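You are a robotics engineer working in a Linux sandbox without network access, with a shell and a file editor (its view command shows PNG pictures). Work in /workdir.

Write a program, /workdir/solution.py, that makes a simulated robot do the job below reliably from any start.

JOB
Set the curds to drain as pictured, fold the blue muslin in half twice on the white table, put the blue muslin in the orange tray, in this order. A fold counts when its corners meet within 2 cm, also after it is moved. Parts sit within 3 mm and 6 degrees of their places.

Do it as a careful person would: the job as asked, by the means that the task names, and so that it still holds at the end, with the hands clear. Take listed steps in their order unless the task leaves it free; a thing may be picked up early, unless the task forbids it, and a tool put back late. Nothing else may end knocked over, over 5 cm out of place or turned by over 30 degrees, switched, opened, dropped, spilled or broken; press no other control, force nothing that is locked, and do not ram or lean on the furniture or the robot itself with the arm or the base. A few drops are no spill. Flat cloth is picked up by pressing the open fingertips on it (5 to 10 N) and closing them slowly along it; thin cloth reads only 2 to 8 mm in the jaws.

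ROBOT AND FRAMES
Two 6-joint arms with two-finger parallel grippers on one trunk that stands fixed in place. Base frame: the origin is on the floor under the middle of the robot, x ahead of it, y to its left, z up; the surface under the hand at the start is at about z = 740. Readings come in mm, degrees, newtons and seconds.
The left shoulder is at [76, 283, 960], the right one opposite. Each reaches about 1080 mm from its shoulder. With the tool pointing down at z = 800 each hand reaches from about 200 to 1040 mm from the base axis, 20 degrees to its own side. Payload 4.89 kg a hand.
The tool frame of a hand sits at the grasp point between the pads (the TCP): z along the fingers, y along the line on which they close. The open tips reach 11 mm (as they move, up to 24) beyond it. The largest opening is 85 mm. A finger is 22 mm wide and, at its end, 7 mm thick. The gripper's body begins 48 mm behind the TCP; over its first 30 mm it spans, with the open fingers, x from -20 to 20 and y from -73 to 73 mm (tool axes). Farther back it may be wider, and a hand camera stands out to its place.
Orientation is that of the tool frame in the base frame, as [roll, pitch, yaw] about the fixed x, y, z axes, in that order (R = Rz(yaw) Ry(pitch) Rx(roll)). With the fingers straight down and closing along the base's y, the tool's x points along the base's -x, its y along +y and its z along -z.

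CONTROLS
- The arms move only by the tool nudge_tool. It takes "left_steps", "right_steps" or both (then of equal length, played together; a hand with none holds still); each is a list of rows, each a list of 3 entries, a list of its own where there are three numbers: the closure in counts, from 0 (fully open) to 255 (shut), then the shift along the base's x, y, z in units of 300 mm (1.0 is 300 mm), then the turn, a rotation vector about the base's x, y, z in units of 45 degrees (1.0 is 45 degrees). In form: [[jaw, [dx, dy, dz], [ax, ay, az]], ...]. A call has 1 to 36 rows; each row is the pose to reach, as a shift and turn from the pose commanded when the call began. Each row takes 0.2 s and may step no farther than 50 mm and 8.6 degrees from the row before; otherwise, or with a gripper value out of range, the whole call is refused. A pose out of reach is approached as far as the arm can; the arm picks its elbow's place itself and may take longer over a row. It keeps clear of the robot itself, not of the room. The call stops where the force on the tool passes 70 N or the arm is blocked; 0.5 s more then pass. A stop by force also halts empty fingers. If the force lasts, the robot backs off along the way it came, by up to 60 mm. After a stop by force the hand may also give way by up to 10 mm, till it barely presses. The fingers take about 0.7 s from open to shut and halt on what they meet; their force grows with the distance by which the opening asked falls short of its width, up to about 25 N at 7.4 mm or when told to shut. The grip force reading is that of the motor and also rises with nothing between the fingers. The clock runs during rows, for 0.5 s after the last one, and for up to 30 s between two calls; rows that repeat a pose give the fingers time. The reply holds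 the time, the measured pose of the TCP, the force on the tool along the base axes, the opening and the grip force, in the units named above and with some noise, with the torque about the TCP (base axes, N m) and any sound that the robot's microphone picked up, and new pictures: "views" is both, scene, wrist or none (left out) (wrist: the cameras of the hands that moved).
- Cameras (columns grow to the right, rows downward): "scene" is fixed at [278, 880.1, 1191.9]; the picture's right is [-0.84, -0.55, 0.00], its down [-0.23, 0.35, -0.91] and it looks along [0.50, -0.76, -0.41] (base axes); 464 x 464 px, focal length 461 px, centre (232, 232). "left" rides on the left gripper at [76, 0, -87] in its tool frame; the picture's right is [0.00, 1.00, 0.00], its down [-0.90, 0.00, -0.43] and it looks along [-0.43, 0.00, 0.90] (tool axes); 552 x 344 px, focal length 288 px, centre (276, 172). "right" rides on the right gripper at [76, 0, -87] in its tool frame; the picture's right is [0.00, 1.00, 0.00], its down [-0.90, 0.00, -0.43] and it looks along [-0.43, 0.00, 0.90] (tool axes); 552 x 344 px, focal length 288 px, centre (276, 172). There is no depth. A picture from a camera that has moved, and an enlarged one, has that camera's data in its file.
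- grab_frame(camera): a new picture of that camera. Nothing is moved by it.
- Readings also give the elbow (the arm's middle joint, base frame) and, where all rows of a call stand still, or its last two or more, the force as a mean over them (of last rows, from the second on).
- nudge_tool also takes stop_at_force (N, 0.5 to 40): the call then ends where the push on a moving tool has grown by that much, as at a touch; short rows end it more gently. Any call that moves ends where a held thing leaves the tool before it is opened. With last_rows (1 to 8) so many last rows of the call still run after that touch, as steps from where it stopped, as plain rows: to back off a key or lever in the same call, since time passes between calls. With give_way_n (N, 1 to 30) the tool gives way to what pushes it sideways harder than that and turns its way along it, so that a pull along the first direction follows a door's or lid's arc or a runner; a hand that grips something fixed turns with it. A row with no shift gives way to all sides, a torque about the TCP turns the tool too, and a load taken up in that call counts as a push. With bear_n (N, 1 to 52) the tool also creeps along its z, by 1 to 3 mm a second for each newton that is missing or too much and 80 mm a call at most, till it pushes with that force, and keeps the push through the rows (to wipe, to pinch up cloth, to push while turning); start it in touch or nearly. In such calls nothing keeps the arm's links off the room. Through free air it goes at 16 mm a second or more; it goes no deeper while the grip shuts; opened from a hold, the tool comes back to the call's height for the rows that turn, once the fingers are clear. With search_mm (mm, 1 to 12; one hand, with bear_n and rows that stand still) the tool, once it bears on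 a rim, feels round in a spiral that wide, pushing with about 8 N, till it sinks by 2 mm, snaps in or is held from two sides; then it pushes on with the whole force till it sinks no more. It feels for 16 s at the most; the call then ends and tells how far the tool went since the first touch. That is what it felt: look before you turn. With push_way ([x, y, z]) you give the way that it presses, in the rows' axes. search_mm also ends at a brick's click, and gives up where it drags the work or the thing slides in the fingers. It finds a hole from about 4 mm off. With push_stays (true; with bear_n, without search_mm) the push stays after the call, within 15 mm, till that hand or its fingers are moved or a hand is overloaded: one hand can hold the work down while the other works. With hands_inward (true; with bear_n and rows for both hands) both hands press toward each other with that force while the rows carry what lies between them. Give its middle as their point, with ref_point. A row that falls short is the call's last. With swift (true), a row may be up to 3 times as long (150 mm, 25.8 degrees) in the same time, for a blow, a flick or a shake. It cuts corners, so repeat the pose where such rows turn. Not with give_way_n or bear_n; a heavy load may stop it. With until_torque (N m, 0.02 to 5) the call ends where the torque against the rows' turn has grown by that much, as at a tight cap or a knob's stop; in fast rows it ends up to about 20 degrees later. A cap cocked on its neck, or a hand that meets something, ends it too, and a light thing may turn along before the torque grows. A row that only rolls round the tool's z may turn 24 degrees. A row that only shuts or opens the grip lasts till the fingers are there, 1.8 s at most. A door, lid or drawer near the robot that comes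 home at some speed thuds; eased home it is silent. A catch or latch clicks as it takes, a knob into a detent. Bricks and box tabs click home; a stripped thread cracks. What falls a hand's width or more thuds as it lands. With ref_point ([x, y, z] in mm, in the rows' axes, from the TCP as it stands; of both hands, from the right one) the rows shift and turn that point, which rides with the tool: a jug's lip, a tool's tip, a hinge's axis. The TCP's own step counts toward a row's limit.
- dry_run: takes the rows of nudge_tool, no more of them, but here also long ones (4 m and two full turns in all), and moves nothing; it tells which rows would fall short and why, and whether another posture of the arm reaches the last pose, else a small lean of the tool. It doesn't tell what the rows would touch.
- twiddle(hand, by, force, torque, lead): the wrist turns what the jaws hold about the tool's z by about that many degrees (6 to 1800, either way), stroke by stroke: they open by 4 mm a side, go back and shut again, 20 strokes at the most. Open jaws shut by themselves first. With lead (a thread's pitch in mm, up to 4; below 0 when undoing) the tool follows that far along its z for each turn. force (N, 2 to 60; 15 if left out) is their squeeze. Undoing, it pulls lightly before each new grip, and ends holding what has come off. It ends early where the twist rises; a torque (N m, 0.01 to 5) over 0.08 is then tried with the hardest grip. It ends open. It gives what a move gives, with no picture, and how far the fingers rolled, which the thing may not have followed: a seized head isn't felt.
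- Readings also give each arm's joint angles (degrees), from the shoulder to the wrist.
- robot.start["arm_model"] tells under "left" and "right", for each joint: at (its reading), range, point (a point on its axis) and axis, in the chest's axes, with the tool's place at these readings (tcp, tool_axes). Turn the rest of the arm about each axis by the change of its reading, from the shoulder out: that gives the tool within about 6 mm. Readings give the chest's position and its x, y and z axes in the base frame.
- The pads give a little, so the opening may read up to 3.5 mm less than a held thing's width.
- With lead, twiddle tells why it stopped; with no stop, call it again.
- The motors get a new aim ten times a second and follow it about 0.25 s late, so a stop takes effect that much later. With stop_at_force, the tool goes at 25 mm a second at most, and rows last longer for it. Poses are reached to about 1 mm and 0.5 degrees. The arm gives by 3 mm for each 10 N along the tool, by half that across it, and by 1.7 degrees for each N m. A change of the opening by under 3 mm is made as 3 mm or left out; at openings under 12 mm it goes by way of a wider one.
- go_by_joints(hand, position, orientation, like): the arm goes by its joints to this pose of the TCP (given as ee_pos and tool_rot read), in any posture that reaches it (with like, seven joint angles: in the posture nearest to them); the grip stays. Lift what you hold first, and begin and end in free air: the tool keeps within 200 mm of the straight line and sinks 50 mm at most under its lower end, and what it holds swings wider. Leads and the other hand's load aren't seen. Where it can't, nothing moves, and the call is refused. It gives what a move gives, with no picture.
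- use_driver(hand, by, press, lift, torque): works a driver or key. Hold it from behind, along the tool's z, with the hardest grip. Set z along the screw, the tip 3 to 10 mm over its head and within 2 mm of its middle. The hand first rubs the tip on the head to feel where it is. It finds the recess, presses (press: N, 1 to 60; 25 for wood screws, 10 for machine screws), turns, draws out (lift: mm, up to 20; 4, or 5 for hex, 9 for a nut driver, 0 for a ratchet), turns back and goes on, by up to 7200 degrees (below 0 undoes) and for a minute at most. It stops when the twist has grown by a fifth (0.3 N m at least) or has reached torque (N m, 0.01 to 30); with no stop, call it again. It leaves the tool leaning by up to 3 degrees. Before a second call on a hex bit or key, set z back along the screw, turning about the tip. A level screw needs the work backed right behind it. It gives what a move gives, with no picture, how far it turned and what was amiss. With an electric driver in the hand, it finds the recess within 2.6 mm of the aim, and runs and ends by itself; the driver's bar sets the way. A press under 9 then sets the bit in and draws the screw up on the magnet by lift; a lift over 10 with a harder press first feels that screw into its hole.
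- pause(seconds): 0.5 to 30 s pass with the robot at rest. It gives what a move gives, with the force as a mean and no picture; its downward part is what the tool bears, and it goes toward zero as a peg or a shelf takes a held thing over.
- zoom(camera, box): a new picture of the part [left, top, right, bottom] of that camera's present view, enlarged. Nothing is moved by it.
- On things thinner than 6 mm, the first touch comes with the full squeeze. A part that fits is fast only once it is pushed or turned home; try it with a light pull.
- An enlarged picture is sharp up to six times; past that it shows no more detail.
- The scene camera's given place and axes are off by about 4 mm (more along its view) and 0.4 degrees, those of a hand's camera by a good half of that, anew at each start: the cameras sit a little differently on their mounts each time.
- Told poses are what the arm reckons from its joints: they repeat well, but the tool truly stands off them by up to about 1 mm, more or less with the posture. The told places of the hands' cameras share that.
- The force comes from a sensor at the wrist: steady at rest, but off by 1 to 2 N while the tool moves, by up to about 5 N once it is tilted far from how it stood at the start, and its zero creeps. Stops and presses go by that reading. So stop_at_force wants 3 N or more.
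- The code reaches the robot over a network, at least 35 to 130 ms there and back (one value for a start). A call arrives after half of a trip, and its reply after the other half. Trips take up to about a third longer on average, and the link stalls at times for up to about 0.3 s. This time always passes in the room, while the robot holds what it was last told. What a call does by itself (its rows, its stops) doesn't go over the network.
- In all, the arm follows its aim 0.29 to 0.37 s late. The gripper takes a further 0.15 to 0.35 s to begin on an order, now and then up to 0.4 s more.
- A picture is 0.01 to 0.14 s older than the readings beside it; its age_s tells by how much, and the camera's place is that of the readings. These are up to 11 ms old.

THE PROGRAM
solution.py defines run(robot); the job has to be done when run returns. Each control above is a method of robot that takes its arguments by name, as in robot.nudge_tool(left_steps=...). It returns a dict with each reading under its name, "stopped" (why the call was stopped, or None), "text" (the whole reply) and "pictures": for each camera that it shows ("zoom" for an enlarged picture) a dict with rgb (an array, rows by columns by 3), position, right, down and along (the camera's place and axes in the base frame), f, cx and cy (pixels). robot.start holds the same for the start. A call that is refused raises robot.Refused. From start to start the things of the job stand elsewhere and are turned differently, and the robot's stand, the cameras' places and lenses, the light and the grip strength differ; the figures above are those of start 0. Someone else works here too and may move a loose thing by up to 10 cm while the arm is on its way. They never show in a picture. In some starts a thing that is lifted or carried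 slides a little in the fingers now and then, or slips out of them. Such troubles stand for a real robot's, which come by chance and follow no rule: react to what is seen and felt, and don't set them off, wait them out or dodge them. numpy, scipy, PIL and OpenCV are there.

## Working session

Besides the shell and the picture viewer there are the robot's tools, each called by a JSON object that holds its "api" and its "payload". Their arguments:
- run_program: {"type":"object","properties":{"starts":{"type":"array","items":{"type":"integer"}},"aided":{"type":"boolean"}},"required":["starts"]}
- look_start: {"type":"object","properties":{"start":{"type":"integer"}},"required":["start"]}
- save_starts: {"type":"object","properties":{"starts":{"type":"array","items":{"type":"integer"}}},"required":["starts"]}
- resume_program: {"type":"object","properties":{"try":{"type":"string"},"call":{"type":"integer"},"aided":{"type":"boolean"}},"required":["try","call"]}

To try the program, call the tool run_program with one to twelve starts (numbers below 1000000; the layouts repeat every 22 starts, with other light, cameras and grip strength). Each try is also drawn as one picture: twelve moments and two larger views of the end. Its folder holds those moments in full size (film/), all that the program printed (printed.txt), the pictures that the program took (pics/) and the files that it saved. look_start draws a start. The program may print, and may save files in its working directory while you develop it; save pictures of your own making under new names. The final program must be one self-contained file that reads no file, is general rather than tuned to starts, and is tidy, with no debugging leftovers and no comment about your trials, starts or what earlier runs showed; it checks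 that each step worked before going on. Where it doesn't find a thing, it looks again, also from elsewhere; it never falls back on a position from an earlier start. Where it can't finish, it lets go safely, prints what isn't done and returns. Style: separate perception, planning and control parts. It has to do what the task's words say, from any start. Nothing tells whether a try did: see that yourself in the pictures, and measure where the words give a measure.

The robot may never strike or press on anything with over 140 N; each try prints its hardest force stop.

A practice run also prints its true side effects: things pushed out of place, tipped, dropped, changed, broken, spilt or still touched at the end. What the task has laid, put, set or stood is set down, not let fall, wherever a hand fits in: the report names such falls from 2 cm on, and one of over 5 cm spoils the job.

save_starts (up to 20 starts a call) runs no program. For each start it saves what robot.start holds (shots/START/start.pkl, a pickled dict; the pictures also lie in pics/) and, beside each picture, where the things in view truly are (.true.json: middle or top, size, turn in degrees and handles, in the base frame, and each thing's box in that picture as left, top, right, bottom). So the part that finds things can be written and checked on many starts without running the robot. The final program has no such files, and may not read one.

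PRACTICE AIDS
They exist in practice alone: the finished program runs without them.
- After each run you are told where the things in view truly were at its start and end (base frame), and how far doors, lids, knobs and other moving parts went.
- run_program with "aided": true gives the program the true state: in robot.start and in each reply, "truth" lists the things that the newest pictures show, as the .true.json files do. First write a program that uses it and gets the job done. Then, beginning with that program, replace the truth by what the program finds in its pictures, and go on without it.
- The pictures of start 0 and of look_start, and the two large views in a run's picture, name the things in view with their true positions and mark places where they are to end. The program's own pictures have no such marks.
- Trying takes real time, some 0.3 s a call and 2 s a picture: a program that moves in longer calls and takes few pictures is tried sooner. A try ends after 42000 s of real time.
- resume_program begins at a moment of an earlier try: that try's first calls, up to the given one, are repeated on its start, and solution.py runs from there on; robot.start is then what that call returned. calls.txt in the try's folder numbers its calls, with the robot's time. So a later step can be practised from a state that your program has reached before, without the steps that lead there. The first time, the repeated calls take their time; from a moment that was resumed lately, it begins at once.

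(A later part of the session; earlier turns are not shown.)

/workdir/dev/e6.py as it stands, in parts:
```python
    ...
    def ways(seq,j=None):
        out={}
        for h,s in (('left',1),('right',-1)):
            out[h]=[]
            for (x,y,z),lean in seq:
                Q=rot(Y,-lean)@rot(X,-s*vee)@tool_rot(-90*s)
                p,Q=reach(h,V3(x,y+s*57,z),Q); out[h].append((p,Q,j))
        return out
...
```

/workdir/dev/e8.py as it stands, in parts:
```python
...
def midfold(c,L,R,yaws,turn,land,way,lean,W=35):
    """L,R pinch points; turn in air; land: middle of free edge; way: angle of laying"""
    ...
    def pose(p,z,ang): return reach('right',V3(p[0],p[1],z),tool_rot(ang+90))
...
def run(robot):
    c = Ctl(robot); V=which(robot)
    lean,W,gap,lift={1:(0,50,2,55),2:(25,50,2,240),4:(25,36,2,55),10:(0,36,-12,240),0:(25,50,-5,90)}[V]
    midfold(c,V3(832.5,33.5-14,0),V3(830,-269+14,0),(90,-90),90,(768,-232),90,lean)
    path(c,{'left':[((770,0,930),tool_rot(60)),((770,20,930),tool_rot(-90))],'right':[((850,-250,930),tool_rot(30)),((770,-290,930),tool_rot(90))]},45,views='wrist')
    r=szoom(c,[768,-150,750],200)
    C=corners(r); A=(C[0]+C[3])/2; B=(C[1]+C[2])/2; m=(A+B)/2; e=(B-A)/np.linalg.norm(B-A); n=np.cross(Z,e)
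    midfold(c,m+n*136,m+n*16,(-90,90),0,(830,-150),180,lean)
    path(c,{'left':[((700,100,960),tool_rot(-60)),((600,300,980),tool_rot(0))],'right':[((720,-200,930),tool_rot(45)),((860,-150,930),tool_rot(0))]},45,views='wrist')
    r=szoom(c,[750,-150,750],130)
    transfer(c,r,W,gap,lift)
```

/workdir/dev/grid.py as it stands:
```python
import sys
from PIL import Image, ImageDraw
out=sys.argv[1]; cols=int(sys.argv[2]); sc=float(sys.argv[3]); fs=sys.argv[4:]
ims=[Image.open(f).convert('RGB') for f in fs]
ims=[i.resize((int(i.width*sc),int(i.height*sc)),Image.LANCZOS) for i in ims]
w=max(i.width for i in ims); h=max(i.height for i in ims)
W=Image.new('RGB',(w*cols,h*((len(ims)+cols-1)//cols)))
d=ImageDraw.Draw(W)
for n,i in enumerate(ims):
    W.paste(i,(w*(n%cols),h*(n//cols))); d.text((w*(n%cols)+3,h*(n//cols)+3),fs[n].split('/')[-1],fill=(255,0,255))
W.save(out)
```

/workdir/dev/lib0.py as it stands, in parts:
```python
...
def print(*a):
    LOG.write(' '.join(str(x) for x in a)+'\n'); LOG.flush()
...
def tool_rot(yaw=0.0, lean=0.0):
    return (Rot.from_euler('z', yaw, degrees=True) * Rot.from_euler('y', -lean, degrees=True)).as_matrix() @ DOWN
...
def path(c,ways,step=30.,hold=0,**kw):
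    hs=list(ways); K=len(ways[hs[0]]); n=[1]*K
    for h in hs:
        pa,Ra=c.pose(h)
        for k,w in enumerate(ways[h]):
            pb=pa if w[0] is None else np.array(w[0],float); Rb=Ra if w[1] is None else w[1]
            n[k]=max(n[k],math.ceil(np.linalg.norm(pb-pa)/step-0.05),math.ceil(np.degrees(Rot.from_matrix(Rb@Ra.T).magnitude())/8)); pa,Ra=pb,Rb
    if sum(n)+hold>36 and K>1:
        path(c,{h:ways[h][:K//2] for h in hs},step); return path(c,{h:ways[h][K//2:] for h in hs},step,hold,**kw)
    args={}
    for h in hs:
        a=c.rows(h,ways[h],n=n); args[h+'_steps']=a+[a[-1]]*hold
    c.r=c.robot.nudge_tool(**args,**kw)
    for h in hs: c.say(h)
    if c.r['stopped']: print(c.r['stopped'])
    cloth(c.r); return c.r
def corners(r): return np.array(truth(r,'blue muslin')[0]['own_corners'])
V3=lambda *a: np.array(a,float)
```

{"api": "run_program", "payload": {"starts": [0,1,2,4,10], "aided": true}}

```text
start 0: the program ran to its end; ended at 70 s after 36 calls; force stops 0; side effects: none; picture: runs/011_start0/film.png
truly, at the start (base frame, mm): green curd mould middle [851.0, 190.0, 770.0], turned -96.0 degrees; stemmed follower middle [787.0, 323.0, 770.0], turned -85.0 degrees; ring weight middle [772.0, 421.0, 750.0], turned -90.0 degrees; yellow curd mould middle [937.0, 199.0, 770.0], turned -91.0 degrees; stemmed follower middle [772.0, 215.0, 770.0], turned -78.0 degrees; ring weight middle [865.0, 404.0, 750.0], turned -60.0 degrees; red curd mould middle [652.0, 107.0, 770.0], turned -90.0 degrees; stemmed follower middle [888.0, 331.0, 770.0], turned -89.0 degrees; ring weight middle [954.0, 401.0, 750.0], turned -82.0 degrees; pressing bar middle [679.0, 297.0, 746.0], turned -73.0 degrees; blue muslin middle [836.0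, -121.0, 740.0], its own corners [[681.0, 38.0, 741.0], [678.0, -265.0, 741.0], [982.0, -273.0, 741.0], [984.0, 29.0, 742.0]], 100% lying open; white table top [950.0, -70.0, 740.0], turned -90.0 degrees; cloth tray top [800.0, -436.0, 744.0], turned -72.0 degrees; orange tray middle [800.0, -436.0, 755.0], turned -72.0 degrees
truly, at the end (base frame, mm): green curd mould middle [851.0, 190.0, 770.0], turned -96.0 degrees; stemmed follower middle [787.0, 323.0, 770.0], turned -85.0 degrees; ring weight middle [772.0, 421.0, 750.0], turned -90.0 degrees; yellow curd mould middle [937.0, 199.0, 770.0], turned -91.0 degrees; stemmed follower middle [772.0, 215.0, 770.0], turned -78.0 degrees; ring weight middle [865.0, 404.0, 750.0], turned -60.0 degrees; red curd mould middle [652.0, 107.0, 770.0], turned -90.0 degrees; stemmed follower middle [888.0, 331.0, 770.0], turned -89.0 degrees; ring weight middle [954.0, 401.0, 750.0], turned -82.0 degrees; pressing bar middle [679.0, 297.0, 746.0], turned -73.0 degrees; blue muslin middle [790.0, -354.0, 755.0], its own corners [[740.0, -279.0, 741.0], [796.0, -544.0, 745.0], [931.0, -375.0, 741.0], [709.0, -267.0, 741.0]], 54% lying open; white table top [950.0, -70.0, 740.0], turned -90.0 degrees; cloth tray top [798.0, -438.0, 744.0], turned -72.0 degrees; orange tray middle [798.0, -438.0, 755.0], turned -72.0 degrees

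start 1: the program ran to its end; ended at 70 s after 37 calls; force stops 0; side effects: none; picture: runs/011_start1/film.png
truly, at the start (base frame, mm): green curd mould middle [849.0, 198.0, 770.0], turned -85.0 degrees; stemmed follower middle [720.0, 286.0, 770.0], turned -89.0 degrees; ring weight middle [759.0, 383.0, 750.0], turned -80.0 degrees; yellow curd mould middle [942.0, 202.0, 770.0], turned -111.0 degrees; stemmed follower middle [790.0, 273.0, 770.0], turned -89.0 degrees; ring weight middle [845.0, 362.0, 750.0], turned -90.0 degrees; red curd mould middle [758.0, 185.0, 770.0], turned -64.0 degrees; stemmed follower middle [916.0, 291.0, 770.0], turned -80.0 degrees; ring weight middle [954.0, 367.0, 750.0], turned -109.0 degrees; pressing bar middle [657.0, 266.0, 746.0], turned -92.0 degrees; blue muslin middle [836.0, -121.0, 740.0], its own corners [[681.0, 38.0, 741.0], [678.0, -265.0, 741.0], [982.0, -273.0, 741.0], [984.0, 29.0, 742.0]], 100% lying open; white table top [950.0, -70.0, 740.0], turned -90.0 degrees; cloth tray top [919.0, -432.0, 744.0], turned -94.0 degrees
truly, at the end (base frame, mm): green curd mould middle [849.0, 198.0, 770.0], turned -85.0 degrees; stemmed follower middle [720.0, 286.0, 770.0], turned -89.0 degrees; ring weight middle [759.0, 383.0, 750.0], turned -80.0 degrees; yellow curd mould middle [942.0, 202.0, 770.0], turned -111.0 degrees; stemmed follower middle [790.0, 273.0, 770.0], turned -89.0 degrees; ring weight middle [845.0, 362.0, 750.0], turned -90.0 degrees; red curd mould middle [758.0, 185.0, 770.0], turned -64.0 degrees; stemmed follower middle [916.0, 291.0, 770.0], turned -80.0 degrees; ring weight middle [954.0, 367.0, 750.0], turned -109.0 degrees; pressing bar middle [657.0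, 266.0, 746.0], turned -92.0 degrees; blue muslin middle [897.0, -418.0, 757.0], its own corners [[770.0, -362.0, 741.0], [995.0, -390.0, 745.0], [1032.0, -342.0, 758.0], [772.0, -380.0, 742.0]], 44% lying open; white table top [950.0, -70.0, 740.0], turned -90.0 degrees; cloth tray top [919.0, -432.0, 744.0], turned -94.0 degrees; orange tray middle [919.0, -432.0, 755.0], turned -94.0 degrees

start 2: the program ran to its end; ended at 68 s after 37 calls; force stops 0; side effects: none; picture: runs/011_start2/film.png
truly, at the start (base frame, mm): green curd mould middle [851.0, 185.0, 770.0], turned -101.0 degrees; stemmed follower middle [767.0, 240.0, 770.0], turned -111.0 degrees; ring weight middle [766.0, 361.0, 750.0], turned -80.0 degrees; yellow curd mould middle [939.0, 213.0, 770.0], turned -82.0 degrees; stemmed follower middle [842.0, 299.0, 770.0], turned -86.0 degrees; ring weight middle [844.0, 393.0, 750.0], turned -66.0 degrees; red curd mould middle [676.0, 99.0, 770.0], turned -75.0 degrees; stemmed follower middle [952.0, 295.0, 770.0], turned -97.0 degrees; ring weight middle [936.0, 370.0, 750.0], turned -78.0 degrees; pressing bar middle [689.0, 309.0, 746.0], turned -84.0 degrees; blue muslin middle [836.0, -121.0, 740.0], its own corners [[681.0, 38.0, 741.0], [678.0, -265.0, 741.0], [982.0, -273.0, 741.0], [984.0, 29.0, 742.0]], 100% lying open; white table top [950.0, -70.0, 740.0], turned -90.0 degrees; cloth tray top [947.0, -468.0, 744.0], turned -124.0 degrees
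truly, at the end (base frame, mm): green curd mould middle [851.0, 185.0, 770.0], turned -101.0 degrees; stemmed follower middle [767.0, 240.0, 770.0], turned -111.0 degrees; yellow curd mould middle [939.0, 213.0, 770.0], turned -82.0 degrees; stemmed follower middle [842.0, 299.0, 770.0], turned -86.0 degrees; red curd mould middle [676.0, 99.0, 770.0], turned -75.0 degrees; stemmed follower middle [952.0, 295.0, 770.0], turned -97.0 degrees; ring weight middle [936.0, 370.0, 750.0], turned -78.0 degrees; pressing bar middle [689.0, 309.0, 746.0], turned -84.0 degrees; blue muslin middle [933.0, -403.0, 754.0], its own corners [[876.0, -317.0, 742.0], [945.0, -566.0, 745.0], [1039.0, -438.0, 745.0], [884.0, -221.0, 742.0]], 63% lying open; white table top [950.0, -70.0, 740.0], turned -90.0 degrees; cloth tray top [947.0, -468.0, 744.0], turned -124.0 degrees; orange tray middle [947.0, -468.0, 755.0], turned -124.0 degrees

start 4: the program ran to its end; ended at 79 s after 36 calls; force stops 0; side effects: none; picture: runs/011_start4/film.png
truly, at the start (base frame, mm): green curd mould middle [850.0, 182.0, 770.0], turned -93.0 degrees; stemmed follower middle [752.0, 331.0, 770.0], turned -62.0 degrees; ring weight middle [841.0, 433.0, 750.0], turned -109.0 degrees; yellow curd mould middle [941.0, 187.0, 770.0], turned -105.0 degrees; stemmed follower middle [855.0, 262.0, 770.0], turned -91.0 degrees; ring weight middle [864.0, 361.0, 750.0], turned -74.0 degrees; red curd mould middle [765.0, 194.0, 770.0], turned -88.0 degrees; stemmed follower middle [945.0, 280.0, 770.0], turned -70.0 degrees; ring weight middle [970.0, 400.0, 750.0], turned -108.0 degrees; pressing bar middle [661.0, 228.0, 746.0], turned -76.0 degrees; blue muslin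 middle [836.0, -121.0, 740.0], its own corners [[681.0, 38.0, 741.0], [678.0, -265.0, 741.0], [982.0, -273.0, 741.0], [984.0, 30.0, 742.0]], 100% lying open; white table top [950.0, -70.0, 740.0], turned -90.0 degrees; cloth tray top [872.0, -462.0, 744.0], turned -65.0 degrees
truly, at the end (base frame, mm): green curd mould middle [850.0, 182.0, 770.0], turned -93.0 degrees; stemmed follower middle [752.0, 331.0, 770.0], turned -62.0 degrees; ring weight middle [841.0, 433.0, 750.0], turned -109.0 degrees; yellow curd mould middle [941.0, 187.0, 770.0], turned -105.0 degrees; stemmed follower middle [855.0, 262.0, 770.0], turned -91.0 degrees; ring weight middle [864.0, 361.0, 750.0], turned -74.0 degrees; red curd mould middle [765.0, 194.0, 770.0], turned -88.0 degrees; stemmed follower middle [945.0, 280.0, 770.0], turned -70.0 degrees; ring weight middle [970.0, 400.0, 750.0], turned -108.0 degrees; pressing bar middle [661.0, 228.0, 746.0], turned -76.0 degrees; blue muslin middle [838.0, -397.0, 753.0], its own corners [[795.0, -269.0, 741.0], [811.0, -496.0, 756.0], [985.0, -454.0, 774.0], [785.0, -274.0, 741.0]], 53% lying open; white table top [950.0, -70.0, 740.0], turned -90.0 degrees; cloth tray top [872.0, -462.0, 744.0], turned -65.0 degrees; orange tray middle [872.0, -462.0, 755.0], turned -65.0 degrees

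start 10: the program ran to its end; ended at 69 s after 37 calls; force stops 0; side effects: none; picture: runs/011_start10/film.png
truly, at the start (base frame, mm): green curd mould middle [854.0, 186.0, 770.0], turned -90.0 degrees; stemmed follower middle [781.0, 291.0, 770.0], turned -109.0 degrees; ring weight middle [848.0, 442.0, 750.0], turned -80.0 degrees; yellow curd mould middle [950.0, 187.0, 770.0], turned -105.0 degrees; stemmed follower middle [861.0, 289.0, 770.0], turned -99.0 degrees; ring weight middle [783.0, 366.0, 750.0], turned -81.0 degrees; red curd mould middle [755.0, 205.0, 770.0], turned -89.0 degrees; stemmed follower middle [955.0, 281.0, 770.0], turned -83.0 degrees; ring weight middle [957.0, 375.0, 750.0], turned -82.0 degrees; pressing bar middle [634.0, 242.0, 746.0], turned -91.0 degrees; blue muslin middle [836.0, -121.0, 740.0], its own corners [[681.0, 38.0, 741.0], [678.0, -265.0, 741.0], [982.0, -273.0, 741.0], [984.0, 29.0, 742.0]], 100% lying open; white table top [950.0, -70.0, 740.0], turned -90.0 degrees; cloth tray top [800.0, -442.0, 744.0], turned -120.0 degrees
truly, at the end (base frame, mm): green curd mould middle [854.0, 186.0, 770.0], turned -90.0 degrees; stemmed follower middle [781.0, 291.0, 770.0], turned -109.0 degrees; ring weight middle [848.0, 442.0, 750.0], turned -80.0 degrees; yellow curd mould middle [950.0, 187.0, 770.0], turned -105.0 degrees; stemmed follower middle [861.0, 289.0, 770.0], turned -99.0 degrees; ring weight middle [783.0, 366.0, 750.0], turned -81.0 degrees; red curd mould middle [755.0, 205.0, 770.0], turned -89.0 degrees; stemmed follower middle [955.0, 281.0, 770.0], turned -83.0 degrees; ring weight middle [957.0, 375.0, 750.0], turned -82.0 degrees; pressing bar middle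 [634.0, 242.0, 746.0], turned -91.0 degrees; blue muslin middle [795.0, -417.0, 757.0], its own corners [[765.0, -288.0, 771.0], [840.0, -506.0, 745.0], [830.0, -525.0, 745.0], [838.0, -281.0, 741.0]], 43% lying open; white table top [950.0, -70.0, 740.0], turned -90.0 degrees; cloth tray top [800.0, -442.0, 744.0], turned -120.0 degrees; orange tray middle [800.0, -442.0, 755.0], turned -120.0 degrees
```

```bash
cd /workdir; cut -c1-170 runs/011_start1/log.txt | uniq | tail -n +8 | awk '!(/CLOTH/ && $0==last){print} /CLOTH/{last=$0}'; python3 dev/grid.py /tmp/g.png 4 0.8 runs/011_start1/pics/*zoom.png
```

```text
10.7 right [830.8, -255.1, 764.9] [179.7, -0.1, 89.7] F [-1.3, 0.5, 7.8] w 2.0 28.5  
13.8 left [832.3, 18.4, 919.5] [179.8, -0.1, -90.4] F [0.2, -0.1, -0.6] w 2.0 28.4  
13.8 right [829.9, -254.2, 920.0] [-179.8, 0.1, 89.2] F [-0.1, 0.0, -0.5] w 2.0 28.8  
   CLOTH [[833, 37, 759], [827, -265, 760], [828, -271, 759], [840, 30, 763]] 910.0 0.1 {}
   CLOTH [[831, 37, 759], [826, -265, 760], [827, -271, 759], [840, 30, 763]] 910.0 0.1 {}
17.1 left [683.6, -123.2, 924.0] [179.9, 0.1, -36.5] F [0.1, 0.7, -0.5] w 2.0 29.3  
17.1 right [906.6, -279.1, 923.8] [-180.0, 0.0, 149.8] F [-0.6, 0.4, -0.3] w 2.0 28.8  
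   CLOTH [[676, -103, 764], [916, -288, 764], [920, -288, 763], [684, -101, 769]] 914.0 0.11 {}
18.0 left [683.6, -123.2, 923.8] [179.9, 0.1, -36.6] F [0.0, 0.5, -0.7] w 2.0 28.7  
18.0 right [907.1, -273.5, 920.6] [180.0, 0.0, 154.0] F [-0.2, 0.2, 0.3] w 2.0 28.7  
   CLOTH [[669, -108, 763], [915, -285, 761], [918, -286, 761], [677, -106, 769]] 912.0 0.11 {}
   CLOTH [[670, -107, 763], [914, -286, 761], [917, -288, 761], [678, -105, 769]] 912.0 0.12 {}
19.7 left [683.4, -122.6, 921.3] [179.5, 0.3, -36.2] F [0.1, 0.0, -0.5] w 4.1 0.0  
19.7 right [906.2, -250.7, 903.1] [-180.0, 0.1, 157.6] F [-0.3, 0.3, -0.1] w 4.1 0.0  
   CLOTH [[659, -104, 741], [890, -266, 742], [901, -271, 741], [670, -113, 742]] 779.0 0.35 {}
21.3 left [682.6, -120.7, 919.1] [179.5, 0.3, -36.2] F [0.1, 0.2, -0.4] w 29.9 0.0  
21.3 right [906.0, -221.3, 886.4] [179.9, 0.1, 161.2] F [-0.2, 0.2, 0.0] w 29.9 0.0  
28.1 left [769.9, 19.9, 929.9] [-180.0, -0.2, 90.1] F [0.4, 0.1, -0.2] w 29.9 0.1  
28.1 right [769.9, -290.5, 930.4] [-179.7, 0.0, -89.9] F [-0.4, 0.4, -0.7] w 29.9 0.0  
29.8 left [832.3, -49.7, 917.0] [179.7, 0.1, 64.6] F [0.3, 0.4, -0.3] w 32.8 0.0  
29.8 right [785.4, -196.9, 916.7] [179.9, -0.1, -117.9] F [-0.5, 0.0, 0.1] w 33.9 0.0  
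31.6 left [832.4, -50.3, 902.7] [179.7, 0.1, 64.6] F [0.4, -0.3, -0.2] w 36.0 0.1  
31.6 right [785.7, -197.4, 902.1] [179.9, -0.1, -117.9] F [-0.4, 0.6, 0.1] w 33.9 0.1  
35.5 left [832.7, -49.7, 861.9] [179.8, 0.1, 64.6] F [-0.5, 0.2, 0.1] w 0.0 23.3  
35.5 right [785.4, -197.6, 858.9] [179.9, -0.2, -118.0] F [0.3, -0.3, -0.4] w 0.0 23.6  
37.3 left [850.9, -59.9, 802.1] [179.4, 0.2, 55.4] F [-0.3, 0.4, -0.2] w 0.0 23.7  
37.3 right [764.8, -186.6, 810.4] [-179.9, 0.1, -124.6] F [0.1, 0.0, -0.2] w 0.0 23.8  
38.5 left [850.0, -59.6, 821.5] [179.0, -0.1, 58.0] F [0.2, 0.1, -0.8] w 0.0 23.4  
38.5 right [779.9, -194.6, 847.8] [-179.9, 0.2, -119.1] F [-0.2, 0.4, -0.7] w 0.0 23.1  
39.7 left [844.1, -62.0, 844.4] [179.0, -0.1, 67.8] F [0.5, 0.0, -0.6] w 0.0 23.5  
39.7 right [804.0, -207.4, 868.7] [179.8, -0.1, -107.3] F [-0.1, 0.3, -0.6] w 0.0 24.2  
42.0 left [690.2, -72.9, 778.7] [179.9, 0.2, 89.9] F [-0.1, 0.6, 0.2] w 30.4 0.1  
42.0 right [690.0, -226.7, 778.2] [-179.7, 0.2, -90.2] F [-0.1, 0.3, 0.2] w 30.4 0.1  
43.4 left [669.9, -74.0, 884.1] [-179.8, 0.1, 89.8] F [-0.2, 0.3, -0.3] w 30.4 0.1  
43.4 right [669.2, -226.7, 883.6] [179.8, 0.0, -89.7] F [0.3, -0.1, -0.6] w 30.4 0.0  
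46.9 left [600.0, 300.1, 980.1] [-179.9, 0.2, -179.7] F [-0.3, 0.4, 0.1] w 30.4 0.1  
46.9 right [860.5, -149.8, 929.5] [-179.9, -0.3, -179.7] F [0.1, -0.1, 0.1] w 30.4 0.0  
49.6 right [865.6, -274.4, 770.9] [-179.9, 0.2, -135.3] F [-0.5, 0.2, 0.4] w 49.9 0.1  
   CLOTH [[659, -104, 741], [890, -266, 742], [901, -271, 741], [670, -113, 742]] 780.0 0.35 {}
51.3 right [866.6, -274.1, 762.1] [179.9, 0.4, -135.3] F [-1.2, -0.9, 7.7] w 50.5 1.0  
   CLOTH [[659, -105, 741], [890, -266, 742], [901, -271, 741], [670, -113, 742]] 780.0 0.34 {}
56.5 right [866.3, -273.9, 765.4] [180.0, 0.6, -135.4] F [0.0, -0.1, 0.6] w 3.5 1.2 stopped in row 14 (right hand): the held 
58.5 right [866.7, -273.9, 765.0] [180.0, 0.7, -135.4] F [-1.5, 0.1, 6.0] w 1.7 29.5  
   CLOTH [[674, -120, 741], [903, -272, 742], [914, -283, 741], [686, -128, 742]] 781.0 0.33 {}
60.9 right [833.7, -333.7, 815.2] [-179.9, -0.1, -139.0] F [0.2, -0.1, -0.3] w 1.7 28.9  
   CLOTH [[701, -126, 741], [897, -320, 741], [928, -322, 741], [711, -137, 742]] 827.0 0.34 {}
   CLOTH [[701, -126, 741], [897, -320, 741], [928, -322, 741], [711, -137, 742]] 827.0 0.35 {}
63.1 right [918.4, -432.1, 819.1] [-179.9, -0.1, -139.0] F [-0.2, 0.7, -0.4] w 1.7 28.5  
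   CLOTH [[747, -245, 741], [970, -362, 745], [1021, -329, 742], [755, -254, 742]] 827.0 0.37 {}
65.2 right [976.4, -498.1, 778.5] [-178.7, 1.5, -139.0] F [-0.6, 0.6, -0.4] w 1.7 28.9  
   CLOTH [[771, -362, 741], [995, -391, 745], [1032, -342, 757], [773, -379, 742]] 789.0 0.43 {}
66.9 right [976.6, -498.3, 778.2] [-178.7, 1.5, -139.0] F [-0.7, 0.1, -0.1] w 33.6 0.0  
   CLOTH [[770, -362, 741], [995, -390, 745], [1032, -342, 758], [772, -380, 742]] 787.0 0.44 {}
69.5 right [947.8, -432.6, 944.1] [-180.0, 1.9, -179.9] F [-0.3, 0.2, -0.8] w 85.3 0.1  
```

View /tmp/g.png

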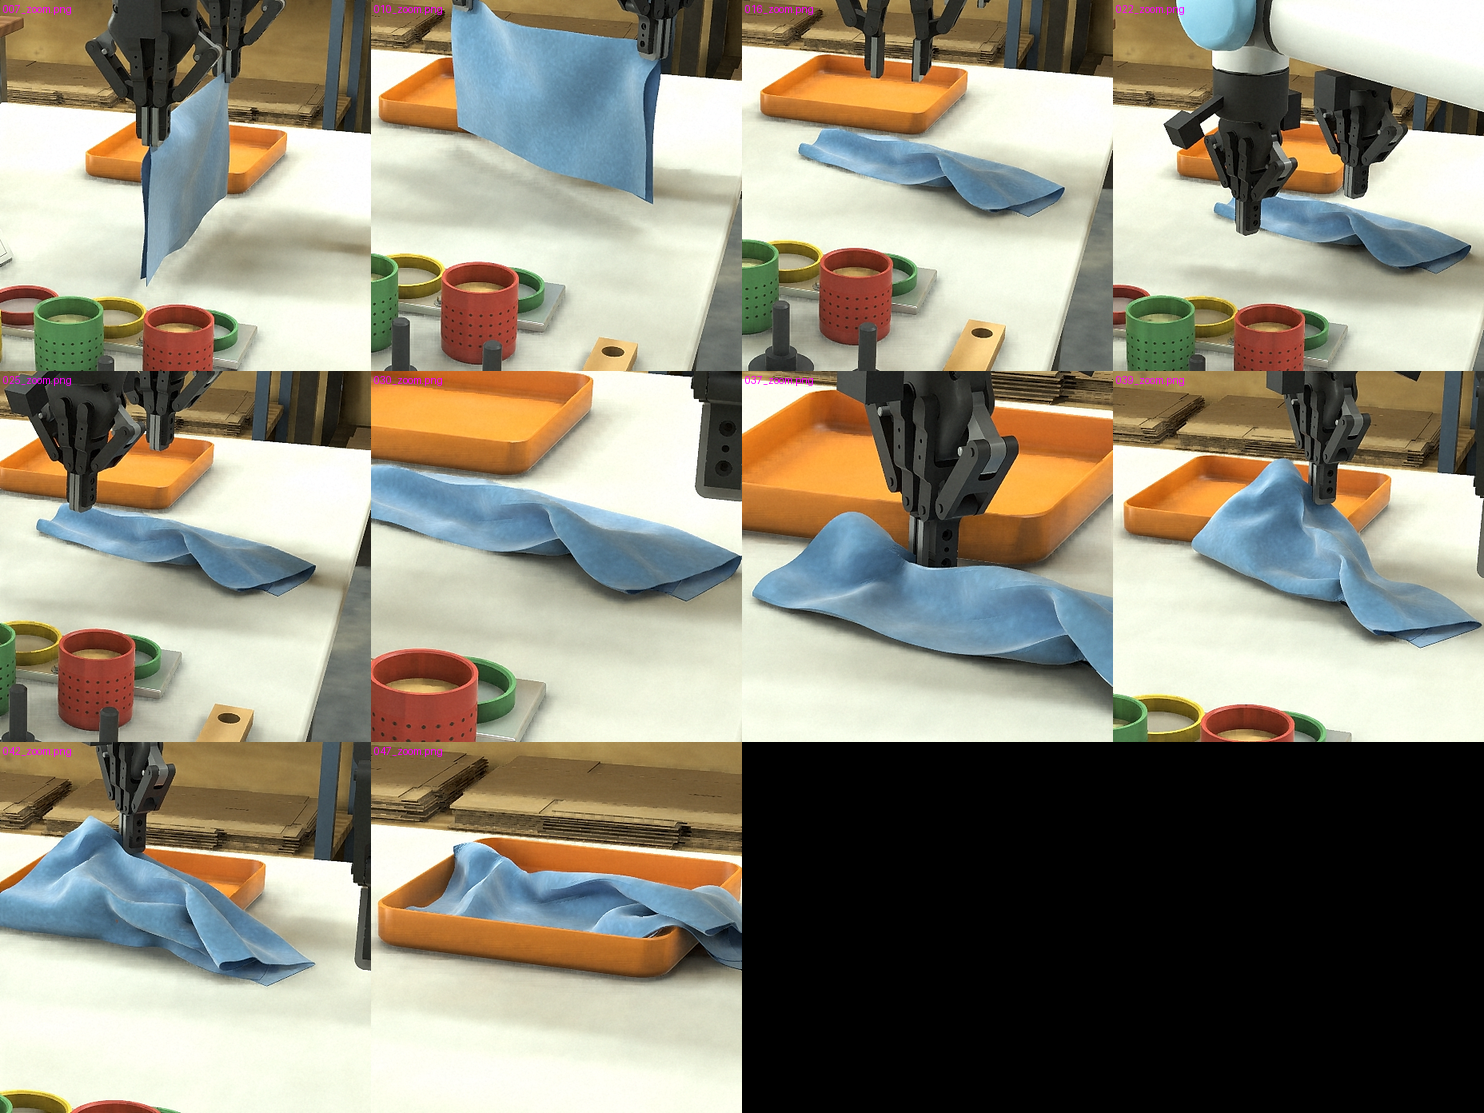

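```bash
cd /workdir && for s in 0 1 2 4 10; do echo == $s; grep -E "^stopped" runs/011_start$s/log.txt | cut -c1-200 | head -3; grep CLOTH runs/011_start$s/log.txt | uniq| sed -n 2,4p | cut -c1-120; done; sed -n 1,22p runs/011_start1/log.txt | cut -c1-220 | grep -v CLOTH; cat runs/011_start1/printed.txt | head
```

```text
== 0
   CLOTH [[832, 37, 759], [828, -265, 759], [829, -271, 759], [838, 31, 763]] 909.0 0.09 {}
   CLOTH [[831, 37, 759], [826, -265, 759], [827, -271, 759], [839, 31, 763]] 909.0 0.09 {}
   CLOTH [[672, -107, 764], [915, -288, 763], [920, -288, 763], [680, -105, 768]] 913.0 0.1 {}
== 1
   CLOTH [[833, 37, 759], [827, -265, 760], [828, -271, 759], [840, 30, 763]] 910.0 0.1 {}
   CLOTH [[831, 37, 759], [826, -265, 760], [827, -271, 759], [840, 30, 763]] 910.0 0.1 {}
   CLOTH [[676, -103, 764], [916, -288, 764], [920, -288, 763], [684, -101, 769]] 914.0 0.11 {}
== 2
   CLOTH [[681, 38, 741], [679, -265, 741], [982, -273, 741], [984, 29, 742]] 742.0 1.0 {}
   CLOTH [[827, 37, 759], [828, -265, 760], [830, -271, 759], [836, 31, 762]] 910.0 0.08 {}
   CLOTH [[826, 37, 759], [828, -265, 760], [830, -271, 759], [835, 31, 762]] 910.0 0.08 {}
== 4
   CLOTH [[681, 38, 741], [679, -265, 741], [982, -273, 741], [984, 30, 742]] 742.0 1.0 {}
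   CLOTH [[838, 38, 759], [825, -265, 760], [826, -270, 759], [844, 31, 764]] 910.0 0.1 {}
   CLOTH [[835, 38, 759], [825, -265, 760], [826, -270, 759], [842, 31, 764]] 910.0 0.1 {}
== 10
   CLOTH [[827, 37, 760], [826, -265, 760], [830, -271, 760], [837, 31, 763]] 910.0 0.08 {}
   CLOTH [[826, 37, 760], [826, -265, 760], [830, -271, 760], [836, 31, 763]] 910.0 0.08 {}
   CLOTH [[674, -105, 764], [917, -285, 762], [921, -287, 762], [683, -103, 769]] 912.0 0.11 {}
4.3 left [832.3, 19.6, 766.8] [179.9, -0.2, -90.5] F [0.0, 0.3, -0.1] w 35.7 0.1  
4.3 right [830.0, -254.9, 766.8] [180.0, -0.1, 89.7] F [0.4, 0.1, 0.1] w 34.8 0.0  
6.1 left [832.7, 19.5, 764.0] [-180.0, -0.2, -90.5] F [-1.8, 0.9, 8.7] w 36.0 1.2  
6.1 right [830.0, -255.2, 763.6] [180.0, 0.0, 89.7] F [-2.0, 0.0, 7.9] w 34.8 0.6  
10.7 left [832.9, 19.4, 765.0] [-179.9, -0.2, -90.4] F [1.0, -0.5, 7.3] w 2.0 28.8  
10.7 right [830.8, -255.1, 764.9] [179.7, -0.1, 89.7] F [-1.3, 0.5, 7.8] w 2.0 28.5  
13.8 left [832.3, 18.4, 919.5] [179.8, -0.1, -90.4] F [0.2, -0.1, -0.6] w 2.0 28.4  
13.8 right [829.9, -254.2, 920.0] [-179.8, 0.1, 89.2] F [-0.1, 0.0, -0.5] w 2.0 28.8  
17.1 left [683.6, -123.2, 924.0] [179.9, 0.1, -36.5] F [0.1, 0.7, -0.5] w 2.0 29.3  
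17.1 right [906.6, -279.1, 923.8] [-180.0, 0.0, 149.8] F [-0.6, 0.4, -0.3] w 2.0 28.8  
18.0 left [683.6, -123.2, 923.8] [179.9, 0.1, -36.6] F [0.0, 0.5, -0.7] w 2.0 28.7  
18.0 right [907.1, -273.5, 920.6] [180.0, 0.0, 154.0] F [-0.2, 0.2, 0.3] w 2.0 28.7  
19.7 left [683.4, -122.6, 921.3] [179.5, 0.3, -36.2] F [0.1, 0.0, -0.5] w 4.1 0.0  
19.7 right [906.2, -250.7, 903.1] [-180.0, 0.1, 157.6] F [-0.3, 0.3, -0.1] w 4.1 0.0  
```

```bash
cd /workdir && python3 - <<'EOF'
s=open('dev/lib0.py').read()
s=s.replace("""    if c.r['stopped']: print(c.r['stopped'])
""","""    if c.r['stopped']: print(c.r['stopped'])
    for h in hs:
        if ways[h][-1][0] is not None and np.linalg.norm(c.pose(h)[0]-ways[h][-1][0])>8 and not kw.get('stop_at_force'):
            print('SHORT',h,c.r[h+'_joint angles'],c.r['text'][:300].replace('\\n',' | ')); raise SystemExit
""")
open('dev/lib0.py','w').write(s)
s=open('dev/e8.py').read()
s=s.replace("midfold(c,V3(832.5,33.5-14,0),V3(830,-269+14,0),(90,-90),90,(768,-232),90,lean)","midfold(c,V3(832,-8,0),V3(830,-269+16,0),(-90,-90),90,(781,-232),90,lean)")
s=s.replace("'left':[((770,0,930),tool_rot(60)),((770,20,930),tool_rot(-90))]","'left':[((700,0,930),tool_rot(-40)),((770,-20,930),tool_rot(-90))]")
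open('dev/e8.py','w').write(s)
EOF
cat dev/lib0.py dev/e8.py > solution.py
```

```text
(no output)
```

{"api": "run_program", "payload": {"starts": [0,1,2,4,10], "aided": true}}

```text
start 0: the program ran to its end; ended at 20 s after 7 calls; force stops 0; side effects: wj muslin is still touched; picture: runs/012_start0/film.png
truly, at the start (base frame, mm): green curd mould middle [851.0, 190.0, 770.0], turned -96.0 degrees; stemmed follower middle [787.0, 323.0, 770.0], turned -85.0 degrees; ring weight middle [772.0, 421.0, 750.0], turned -90.0 degrees; yellow curd mould middle [937.0, 199.0, 770.0], turned -91.0 degrees; stemmed follower middle [772.0, 215.0, 770.0], turned -78.0 degrees; ring weight middle [865.0, 404.0, 750.0], turned -60.0 degrees; red curd mould middle [652.0, 107.0, 770.0], turned -90.0 degrees; stemmed follower middle [888.0, 331.0, 770.0], turned -89.0 degrees; ring weight middle [954.0, 401.0, 750.0], turned -82.0 degrees; pressing bar middle [679.0, 297.0, 746.0], turned -73.0 degrees; blue muslin middle [836.0, -121.0, 740.0], its own corners [[681.0, 38.0, 741.0], [678.0, -265.0, 741.0], [982.0, -273.0, 741.0], [984.0, 29.0, 742.0]], 100% lying open; white table top [950.0, -70.0, 740.0], turned -90.0 degrees; cloth tray top [800.0, -436.0, 744.0], turned -72.0 degrees; orange tray middle [800.0, -436.0, 755.0], turned -72.0 degrees
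truly, at the end (base frame, mm): green curd mould middle [851.0, 190.0, 770.0], turned -96.0 degrees; stemmed follower middle [787.0, 323.0, 770.0], turned -85.0 degrees; ring weight middle [772.0, 421.0, 750.0], turned -90.0 degrees; yellow curd mould middle [937.0, 199.0, 770.0], turned -91.0 degrees; stemmed follower middle [772.0, 215.0, 770.0], turned -78.0 degrees; ring weight middle [865.0, 404.0, 750.0], turned -60.0 degrees; red curd mould middle [652.0, 107.0, 770.0], turned -90.0 degrees; stemmed follower middle [888.0, 331.0, 770.0], turned -89.0 degrees; ring weight middle [954.0, 401.0, 750.0], turned -82.0 degrees; pressing bar middle [679.0, 297.0, 746.0], turned -73.0 degrees; blue muslin middle [769.0, -157.0, 748.0], its own corners [[597.0, -195.0, 741.0], [896.0, -241.0, 741.0], [927.0, -226.0, 741.0], [626.0, -228.0, 741.0]], 50% lying open; white table top [950.0, -70.0, 740.0], turned -90.0 degrees; cloth tray top [800.0, -436.0, 744.0], turned -72.0 degrees; leaflet middle [1096.0, 175.0, 873.0], turned -92.0 degrees; orange tray middle [800.0, -436.0, 755.0], turned -72.0 degrees

start 1: the program ran to its end; ended at 56 s after 18 calls; force stops 0; side effects: wj muslin is still touched; picture: runs/012_start1/film.png
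truly, at the start (base frame, mm): green curd mould middle [849.0, 198.0, 770.0], turned -85.0 degrees; stemmed follower middle [720.0, 286.0, 770.0], turned -89.0 degrees; ring weight middle [759.0, 383.0, 750.0], turned -80.0 degrees; yellow curd mould middle [942.0, 202.0, 770.0], turned -111.0 degrees; stemmed follower middle [790.0, 273.0, 770.0], turned -89.0 degrees; ring weight middle [845.0, 362.0, 750.0], turned -90.0 degrees; red curd mould middle [758.0, 185.0, 770.0], turned -64.0 degrees; stemmed follower middle [916.0, 291.0, 770.0], turned -80.0 degrees; ring weight middle [954.0, 367.0, 750.0], turned -109.0 degrees; pressing bar middle [657.0, 266.0, 746.0], turned -92.0 degrees; blue muslin middle [836.0, -121.0, 740.0], its own corners [[681.0, 38.0, 741.0], [678.0, -265.0, 741.0], [982.0, -273.0, 741.0], [984.0, 29.0, 742.0]], 100% lying open; white table top [950.0, -70.0, 740.0], turned -90.0 degrees; cloth tray top [919.0, -432.0, 744.0], turned -94.0 degrees
truly, at the end (base frame, mm): green curd mould middle [849.0, 198.0, 770.0], turned -85.0 degrees; stemmed follower middle [720.0, 286.0, 770.0], turned -89.0 degrees; ring weight middle [759.0, 383.0, 750.0], turned -80.0 degrees; yellow curd mould middle [942.0, 202.0, 770.0], turned -111.0 degrees; stemmed follower middle [790.0, 273.0, 770.0], turned -89.0 degrees; ring weight middle [845.0, 362.0, 750.0], turned -90.0 degrees; red curd mould middle [758.0, 185.0, 770.0], turned -64.0 degrees; stemmed follower middle [916.0, 291.0, 770.0], turned -80.0 degrees; ring weight middle [954.0, 367.0, 750.0], turned -109.0 degrees; pressing bar middle [657.0, 266.0, 746.0], turned -92.0 degrees; blue muslin middle [811.0, -154.0, 835.0], its own corners [[775.0, -205.0, 756.0], [842.0,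 -226.0, 786.0], [838.0, -220.0, 747.0], [829.0, -203.0, 770.0]], 11% lying open; white table top [950.0, -70.0, 740.0], turned -90.0 degrees; cloth tray top [919.0, -432.0, 744.0], turned -94.0 degrees; orange tray middle [919.0, -432.0, 755.0], turned -94.0 degrees; leaflet middle [1128.0, 163.0, 873.0], turned -99.0 degrees

start 2: the program ran to its end; ended at 31 s after 7 calls; force stops 0; side effects: wj muslin is still touched; picture: runs/012_start2/film.png
truly, at the start (base frame, mm): green curd mould middle [851.0, 185.0, 770.0], turned -101.0 degrees; stemmed follower middle [767.0, 240.0, 770.0], turned -111.0 degrees; ring weight middle [766.0, 361.0, 750.0], turned -80.0 degrees; yellow curd mould middle [939.0, 213.0, 770.0], turned -82.0 degrees; stemmed follower middle [842.0, 299.0, 770.0], turned -86.0 degrees; ring weight middle [844.0, 393.0, 750.0], turned -66.0 degrees; red curd mould middle [676.0, 99.0, 770.0], turned -75.0 degrees; stemmed follower middle [952.0, 295.0, 770.0], turned -97.0 degrees; ring weight middle [936.0, 370.0, 750.0], turned -78.0 degrees; pressing bar middle [689.0, 309.0, 746.0], turned -84.0 degrees; blue muslin middle [836.0, -121.0, 740.0], its own corners [[681.0, 38.0, 741.0], [678.0, -265.0, 741.0], [982.0, -273.0, 741.0], [984.0, 29.0, 742.0]], 100% lying open; white table top [950.0, -70.0, 740.0], turned -90.0 degrees; cloth tray top [947.0, -468.0, 744.0], turned -124.0 degrees
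truly, at the end (base frame, mm): green curd mould middle [851.0, 185.0, 770.0], turned -101.0 degrees; stemmed follower middle [767.0, 240.0, 770.0], turned -111.0 degrees; ring weight middle [766.0, 361.0, 750.0], turned -80.0 degrees; yellow curd mould middle [939.0, 213.0, 770.0], turned -82.0 degrees; stemmed follower middle [842.0, 299.0, 770.0], turned -86.0 degrees; ring weight middle [844.0, 393.0, 750.0], turned -66.0 degrees; red curd mould middle [676.0, 99.0, 770.0], turned -75.0 degrees; ring weight middle [936.0, 370.0, 750.0], turned -78.0 degrees; blue muslin middle [769.0, -158.0, 749.0], its own corners [[600.0, -198.0, 741.0], [899.0, -236.0, 741.0], [923.0, -232.0, 741.0], [621.0, -220.0, 741.0]], 49% lying open; white table top [950.0, -70.0, 740.0], turned -90.0 degrees; cloth tray top [947.0, -468.0, 744.0], turned -124.0 degrees; leaflet middle [1119.0, 135.0, 873.0], turned -83.0 degrees; orange tray middle [947.0, -468.0, 755.0], turned -124.0 degrees

start 4: the program ran to its end; ended at 29 s after 7 calls; force stops 0; side effects: wj muslin is still touched; picture: runs/012_start4/film.png
truly, at the start (base frame, mm): green curd mould middle [850.0, 182.0, 770.0], turned -93.0 degrees; stemmed follower middle [752.0, 331.0, 770.0], turned -62.0 degrees; ring weight middle [841.0, 433.0, 750.0], turned -109.0 degrees; yellow curd mould middle [941.0, 187.0, 770.0], turned -105.0 degrees; stemmed follower middle [855.0, 262.0, 770.0], turned -91.0 degrees; ring weight middle [864.0, 361.0, 750.0], turned -74.0 degrees; red curd mould middle [765.0, 194.0, 770.0], turned -88.0 degrees; stemmed follower middle [945.0, 280.0, 770.0], turned -70.0 degrees; ring weight middle [970.0, 400.0, 750.0], turned -108.0 degrees; pressing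 bar middle [661.0, 228.0, 746.0], turned -76.0 degrees; blue muslin middle [836.0, -121.0, 740.0], its own corners [[681.0, 38.0, 741.0], [678.0, -265.0, 741.0], [982.0, -273.0, 741.0], [984.0, 30.0, 742.0]], 100% lying open; white table top [950.0, -70.0, 740.0], turned -90.0 degrees; cloth tray top [872.0, -462.0, 744.0], turned -65.0 degrees
truly, at the end (base frame, mm): green curd mould middle [850.0, 182.0, 770.0], turned -93.0 degrees; stemmed follower middle [752.0, 331.0, 770.0], turned -62.0 degrees; ring weight middle [841.0, 433.0, 750.0], turned -109.0 degrees; yellow curd mould middle [941.0, 187.0, 770.0], turned -105.0 degrees; stemmed follower middle [855.0, 262.0, 770.0], turned -91.0 degrees; ring weight middle [864.0, 361.0, 750.0], turned -74.0 degrees; red curd mould middle [765.0, 194.0, 770.0], turned -88.0 degrees; stemmed follower middle [945.0, 280.0, 770.0], turned -70.0 degrees; ring weight middle [970.0, 400.0, 750.0], turned -108.0 degrees; pressing bar middle [661.0, 228.0, 746.0], turned -76.0 degrees; blue muslin middle [772.0, -160.0, 748.0], its own corners [[602.0, -215.0, 741.0], [904.0, -241.0, 741.0], [921.0, -237.0, 741.0], [670.0, -189.0, 741.0]], 48% lying open; white table top [950.0, -70.0, 740.0], turned -90.0 degrees; cloth tray top [872.0, -462.0, 744.0], turned -65.0 degrees; leaflet middle [1101.0, 139.0, 873.0], turned -91.0 degrees; orange tray middle [872.0, -462.0, 755.0], turned -65.0 degrees

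start 10: the program ran to its end; ended at 42 s after 18 calls; force stops 0; side effects: wj muslin is still touched; picture: runs/012_start10/film.png
truly, at the start (base frame, mm): green curd mould middle [854.0, 186.0, 770.0], turned -90.0 degrees; stemmed follower middle [781.0, 291.0, 770.0], turned -109.0 degrees; ring weight middle [848.0, 442.0, 750.0], turned -80.0 degrees; yellow curd mould middle [950.0, 187.0, 770.0], turned -105.0 degrees; stemmed follower middle [861.0, 289.0, 770.0], turned -99.0 degrees; ring weight middle [783.0, 366.0, 750.0], turned -81.0 degrees; red curd mould middle [755.0, 205.0, 770.0], turned -89.0 degrees; stemmed follower middle [955.0, 281.0, 770.0], turned -83.0 degrees; ring weight middle [957.0, 375.0, 750.0], turned -82.0 degrees; pressing bar middle [634.0, 242.0, 746.0], turned -91.0 degrees; blue muslin middle [836.0, -121.0, 740.0], its own corners [[681.0, 38.0, 741.0], [678.0, -265.0, 741.0], [982.0, -273.0, 741.0], [984.0, 29.0, 742.0]], 100% lying open; white table top [950.0, -70.0, 740.0], turned -90.0 degrees; cloth tray top [800.0, -442.0, 744.0], turned -120.0 degrees
truly, at the end (base frame, mm): green curd mould middle [854.0, 186.0, 770.0], turned -90.0 degrees; stemmed follower middle [781.0, 291.0, 770.0], turned -109.0 degrees; ring weight middle [848.0, 442.0, 750.0], turned -80.0 degrees; yellow curd mould middle [950.0, 187.0, 770.0], turned -105.0 degrees; stemmed follower middle [861.0, 289.0, 770.0], turned -99.0 degrees; ring weight middle [783.0, 366.0, 750.0], turned -81.0 degrees; red curd mould middle [755.0, 205.0, 770.0], turned -89.0 degrees; stemmed follower middle [955.0, 281.0, 770.0], turned -83.0 degrees; ring weight middle [957.0, 375.0, 750.0], turned -82.0 degrees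; pressing bar middle [634.0, 242.0, 746.0], turned -91.0 degrees; blue muslin middle [804.0, -152.0, 841.0], its own corners [[767.0, -209.0, 758.0], [822.0, -226.0, 781.0], [822.0, -217.0, 760.0], [794.0, -195.0, 769.0]], 12% lying open; white table top [950.0, -70.0, 740.0], turned -90.0 degrees; cloth tray top [800.0, -442.0, 744.0], turned -120.0 degrees; orange tray middle [800.0, -442.0, 755.0], turned -120.0 degrees; leaflet middle [1106.0, 179.0, 873.0], turned -89.0 degrees
```

```bash
cd /workdir; for s in 0 1 2 4 10; do echo == $s; grep -E "^stopped|SHORT" runs/012_start$s/log.txt | cut -c1-420 | head -3; grep CLOTH runs/012_start$s/log.txt | cut -c10-100| uniq| sed -n 2,9p ; done; python3 dev/grid.py /tmp/g.png 4 0.7 runs/012_start1/pics/*zoom.png runs/012_start10/pics/*zoom.png
```

```text
== 0
SHORT left [24.8, 48.6, 0.0, 80.2, 138.3, 70.5, 26.5] time: 20.3 | left_ee_pos: [659.8, -94.1, 786.6] | left_tool_rot: [-158.4, 0.0, -180.0] | left_force: [-1.7, -0.6, 0.3] | left_ft_torque: [0.06, -0.27, 0.12] | left_grip_width: 2.0 | left_grasp_force: 13.1 | left_joint angles: [24.8, 48.6, 0.0, 80.2, 138.3, 70.5, 26.5] | left_elbow: [346.0, 280.0, 1241.1] | right_ee_p
[[820, 51, 802], [821, -247, 762], [825, -271, 760], [834, -12, 758]] 910.0 0.16 {}
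[[822, 51, 802], [821, -247, 762], [826, -271, 759], [839, -14, 757]] 910.0 0.16 {}
[[603, -252, 806], [898, -269, 765], [929, -253, 763], [639, -269, 755]] 913.0 0.14 {}
== 1
SHORT left [25.4, 73.9, 0.0, 3.6, 77.7, 90.0, -67.1] time: 55.6 | left_ee_pos: [808.8, -83.3, 920.4] | left_tool_rot: [179.8, 0.1, 87.6] | left_force: [-0.3, -1.1, -0.6] | left_ft_torque: [-0.09, -0.08, 0.02] | left_grip_width: 1.7 | left_grasp_force: 29.1 | left_joint angles: [25.4, 73.9, 0.0, 3.6, 77.7, 90.0, -67.1] | left_elbow: [425.9, 238.9, 1078.1] | left hand ou
[[805, 52, 805], [824, -246, 763], [833, -279, 760], [849, 21, 755]] 911.0 0.16 {}
[[805, 52, 805], [824, -246, 763], [833, -279, 760], [845, 21, 754]] 911.0 0.16 {}
[[598, -271, 809], [898, -272, 769], [929, -256, 765], [629, -247, 760]] 914.0 0.16 {}
[[601, -180, 741], [896, -223, 741], [928, -220, 741], [626, -219, 741]] 769.0 0.5 {}
[[599, -179, 741], [895, -223, 741], [927, -220, 741], [625, -219, 741]] 772.0 0.52 {}
[[598, -180, 741], [896, -222, 741], [927, -220, 741], [625, -219, 741]] 769.0 0.55 {}
[[598, -179, 741], [896, -223, 741], [927, -220, 741], [625, -219, 741]] 767.0 0.55 {}
[[598, -177, 741], [896, -222, 741], [927, -220, 741], [625, -219, 741]] 770.0 0.55 {}
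== 2
SHORT left [25.0, 48.8, 0.0, 79.4, 137.4, 70.9, 26.5] time: 31.3 | left_ee_pos: [661.2, -96.5, 788.0] | left_tool_rot: [-158.8, -0.1, 179.9] | left_force: [1.2, 0.1, -0.6] | left_ft_torque: [0.0, 0.11, -0.03] | left_grip_width: 1.6 | left_grasp_force: 28.4 | left_joint angles: [25.0, 48.8, 0.0, 79.4, 137.4, 70.9, 26.5] | left_elbow: [346.8, 278.0, 1240.1] | right_ee_pos
[[811, 49, 799], [821, -249, 762], [831, -270, 760], [862, 11, 765]] 911.0 0.15 {}
[[811, 49, 799], [823, -249, 762], [831, -270, 760], [867, 7, 764]] 911.0 0.15 {}
[[607, -296, 807], [899, -267, 767], [922, -262, 763], [652, -221, 764]] 913.0 0.15 {}
== 4
SHORT left [24.9, 48.8, 0.0, 79.5, 137.6, 70.4, 26.3] time: 28.8 | left_ee_pos: [660.9, -96.3, 787.3] | left_tool_rot: [-158.4, -0.2, 179.8] | left_force: [0.1, 0.0, 0.3] | left_ft_torque: [0.04, 0.01, 0.0] | left_grip_width: 1.6 | left_grasp_force: 30.2 | left_joint angles: [24.9, 48.8, 0.0, 79.5, 137.6, 70.4, 26.3] | left_elbow: [346.9, 278.9, 1240.2] | right_ee_pos: 
[[831, 48, 783], [821, -254, 761], [821, -269, 760], [871, -10, 763]] 911.0 0.16 {}
[[831, 48, 783], [827, -254, 761], [829, -270, 760], [877, 0, 767]] 911.0 0.15 {}
[[603, -257, 789], [905, -267, 765], [922, -268, 763], [663, -221, 760]] 913.0 0.15 {}
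== 10
SHORT left [25.3, 74.3, 0.0, 2.7, 77.0, 90.3, -68.1] time: 41.5 | left_ee_pos: [809.3, -80.5, 921.4] | left_tool_rot: [179.9, -0.3, 86.6] | left_force: [-0.2, -0.6, -0.2] | left_ft_torque: [0.06, -0.02, -0.02] | left_grip_width: 1.5 | left_grasp_force: 22.6 | left_joint angles: [25.3, 74.3, 0.0, 2.7, 77.0, 90.3, -68.1] | left_elbow: [426.9, 239.0, 1075.0] | left hand o
[[825, 51, 801], [820, -247, 762], [828, -270, 760], [860, 23, 771]] 910.0 0.16 {}
[[823, 51, 801], [820, -247, 762], [830, -270, 760], [861, 23, 771]] 910.0 0.16 {}
[[600, -274, 804], [898, -269, 767], [920, -267, 763], [647, -242, 766]] 913.0 0.17 {}
[[607, -206, 741], [907, -223, 741], [923, -218, 741], [653, -185, 741]] 770.0 0.48 {}
[[607, -206, 741], [907, -223, 741], [923, -218, 741], [653, -185, 741]] 769.0 0.48 {}
[[606, -207, 741], [905, -223, 742], [921, -219, 741], [651, -184, 741]] 768.0 0.51 {}
[[607, -209, 741], [905, -223, 742], [921, -219, 741], [651, -184, 741]] 767.0 0.51 {}
[[607, -209, 741], [905, -222, 742], [920, -217, 741], [651, -184, 741]] 763.0 0.52 {}
```

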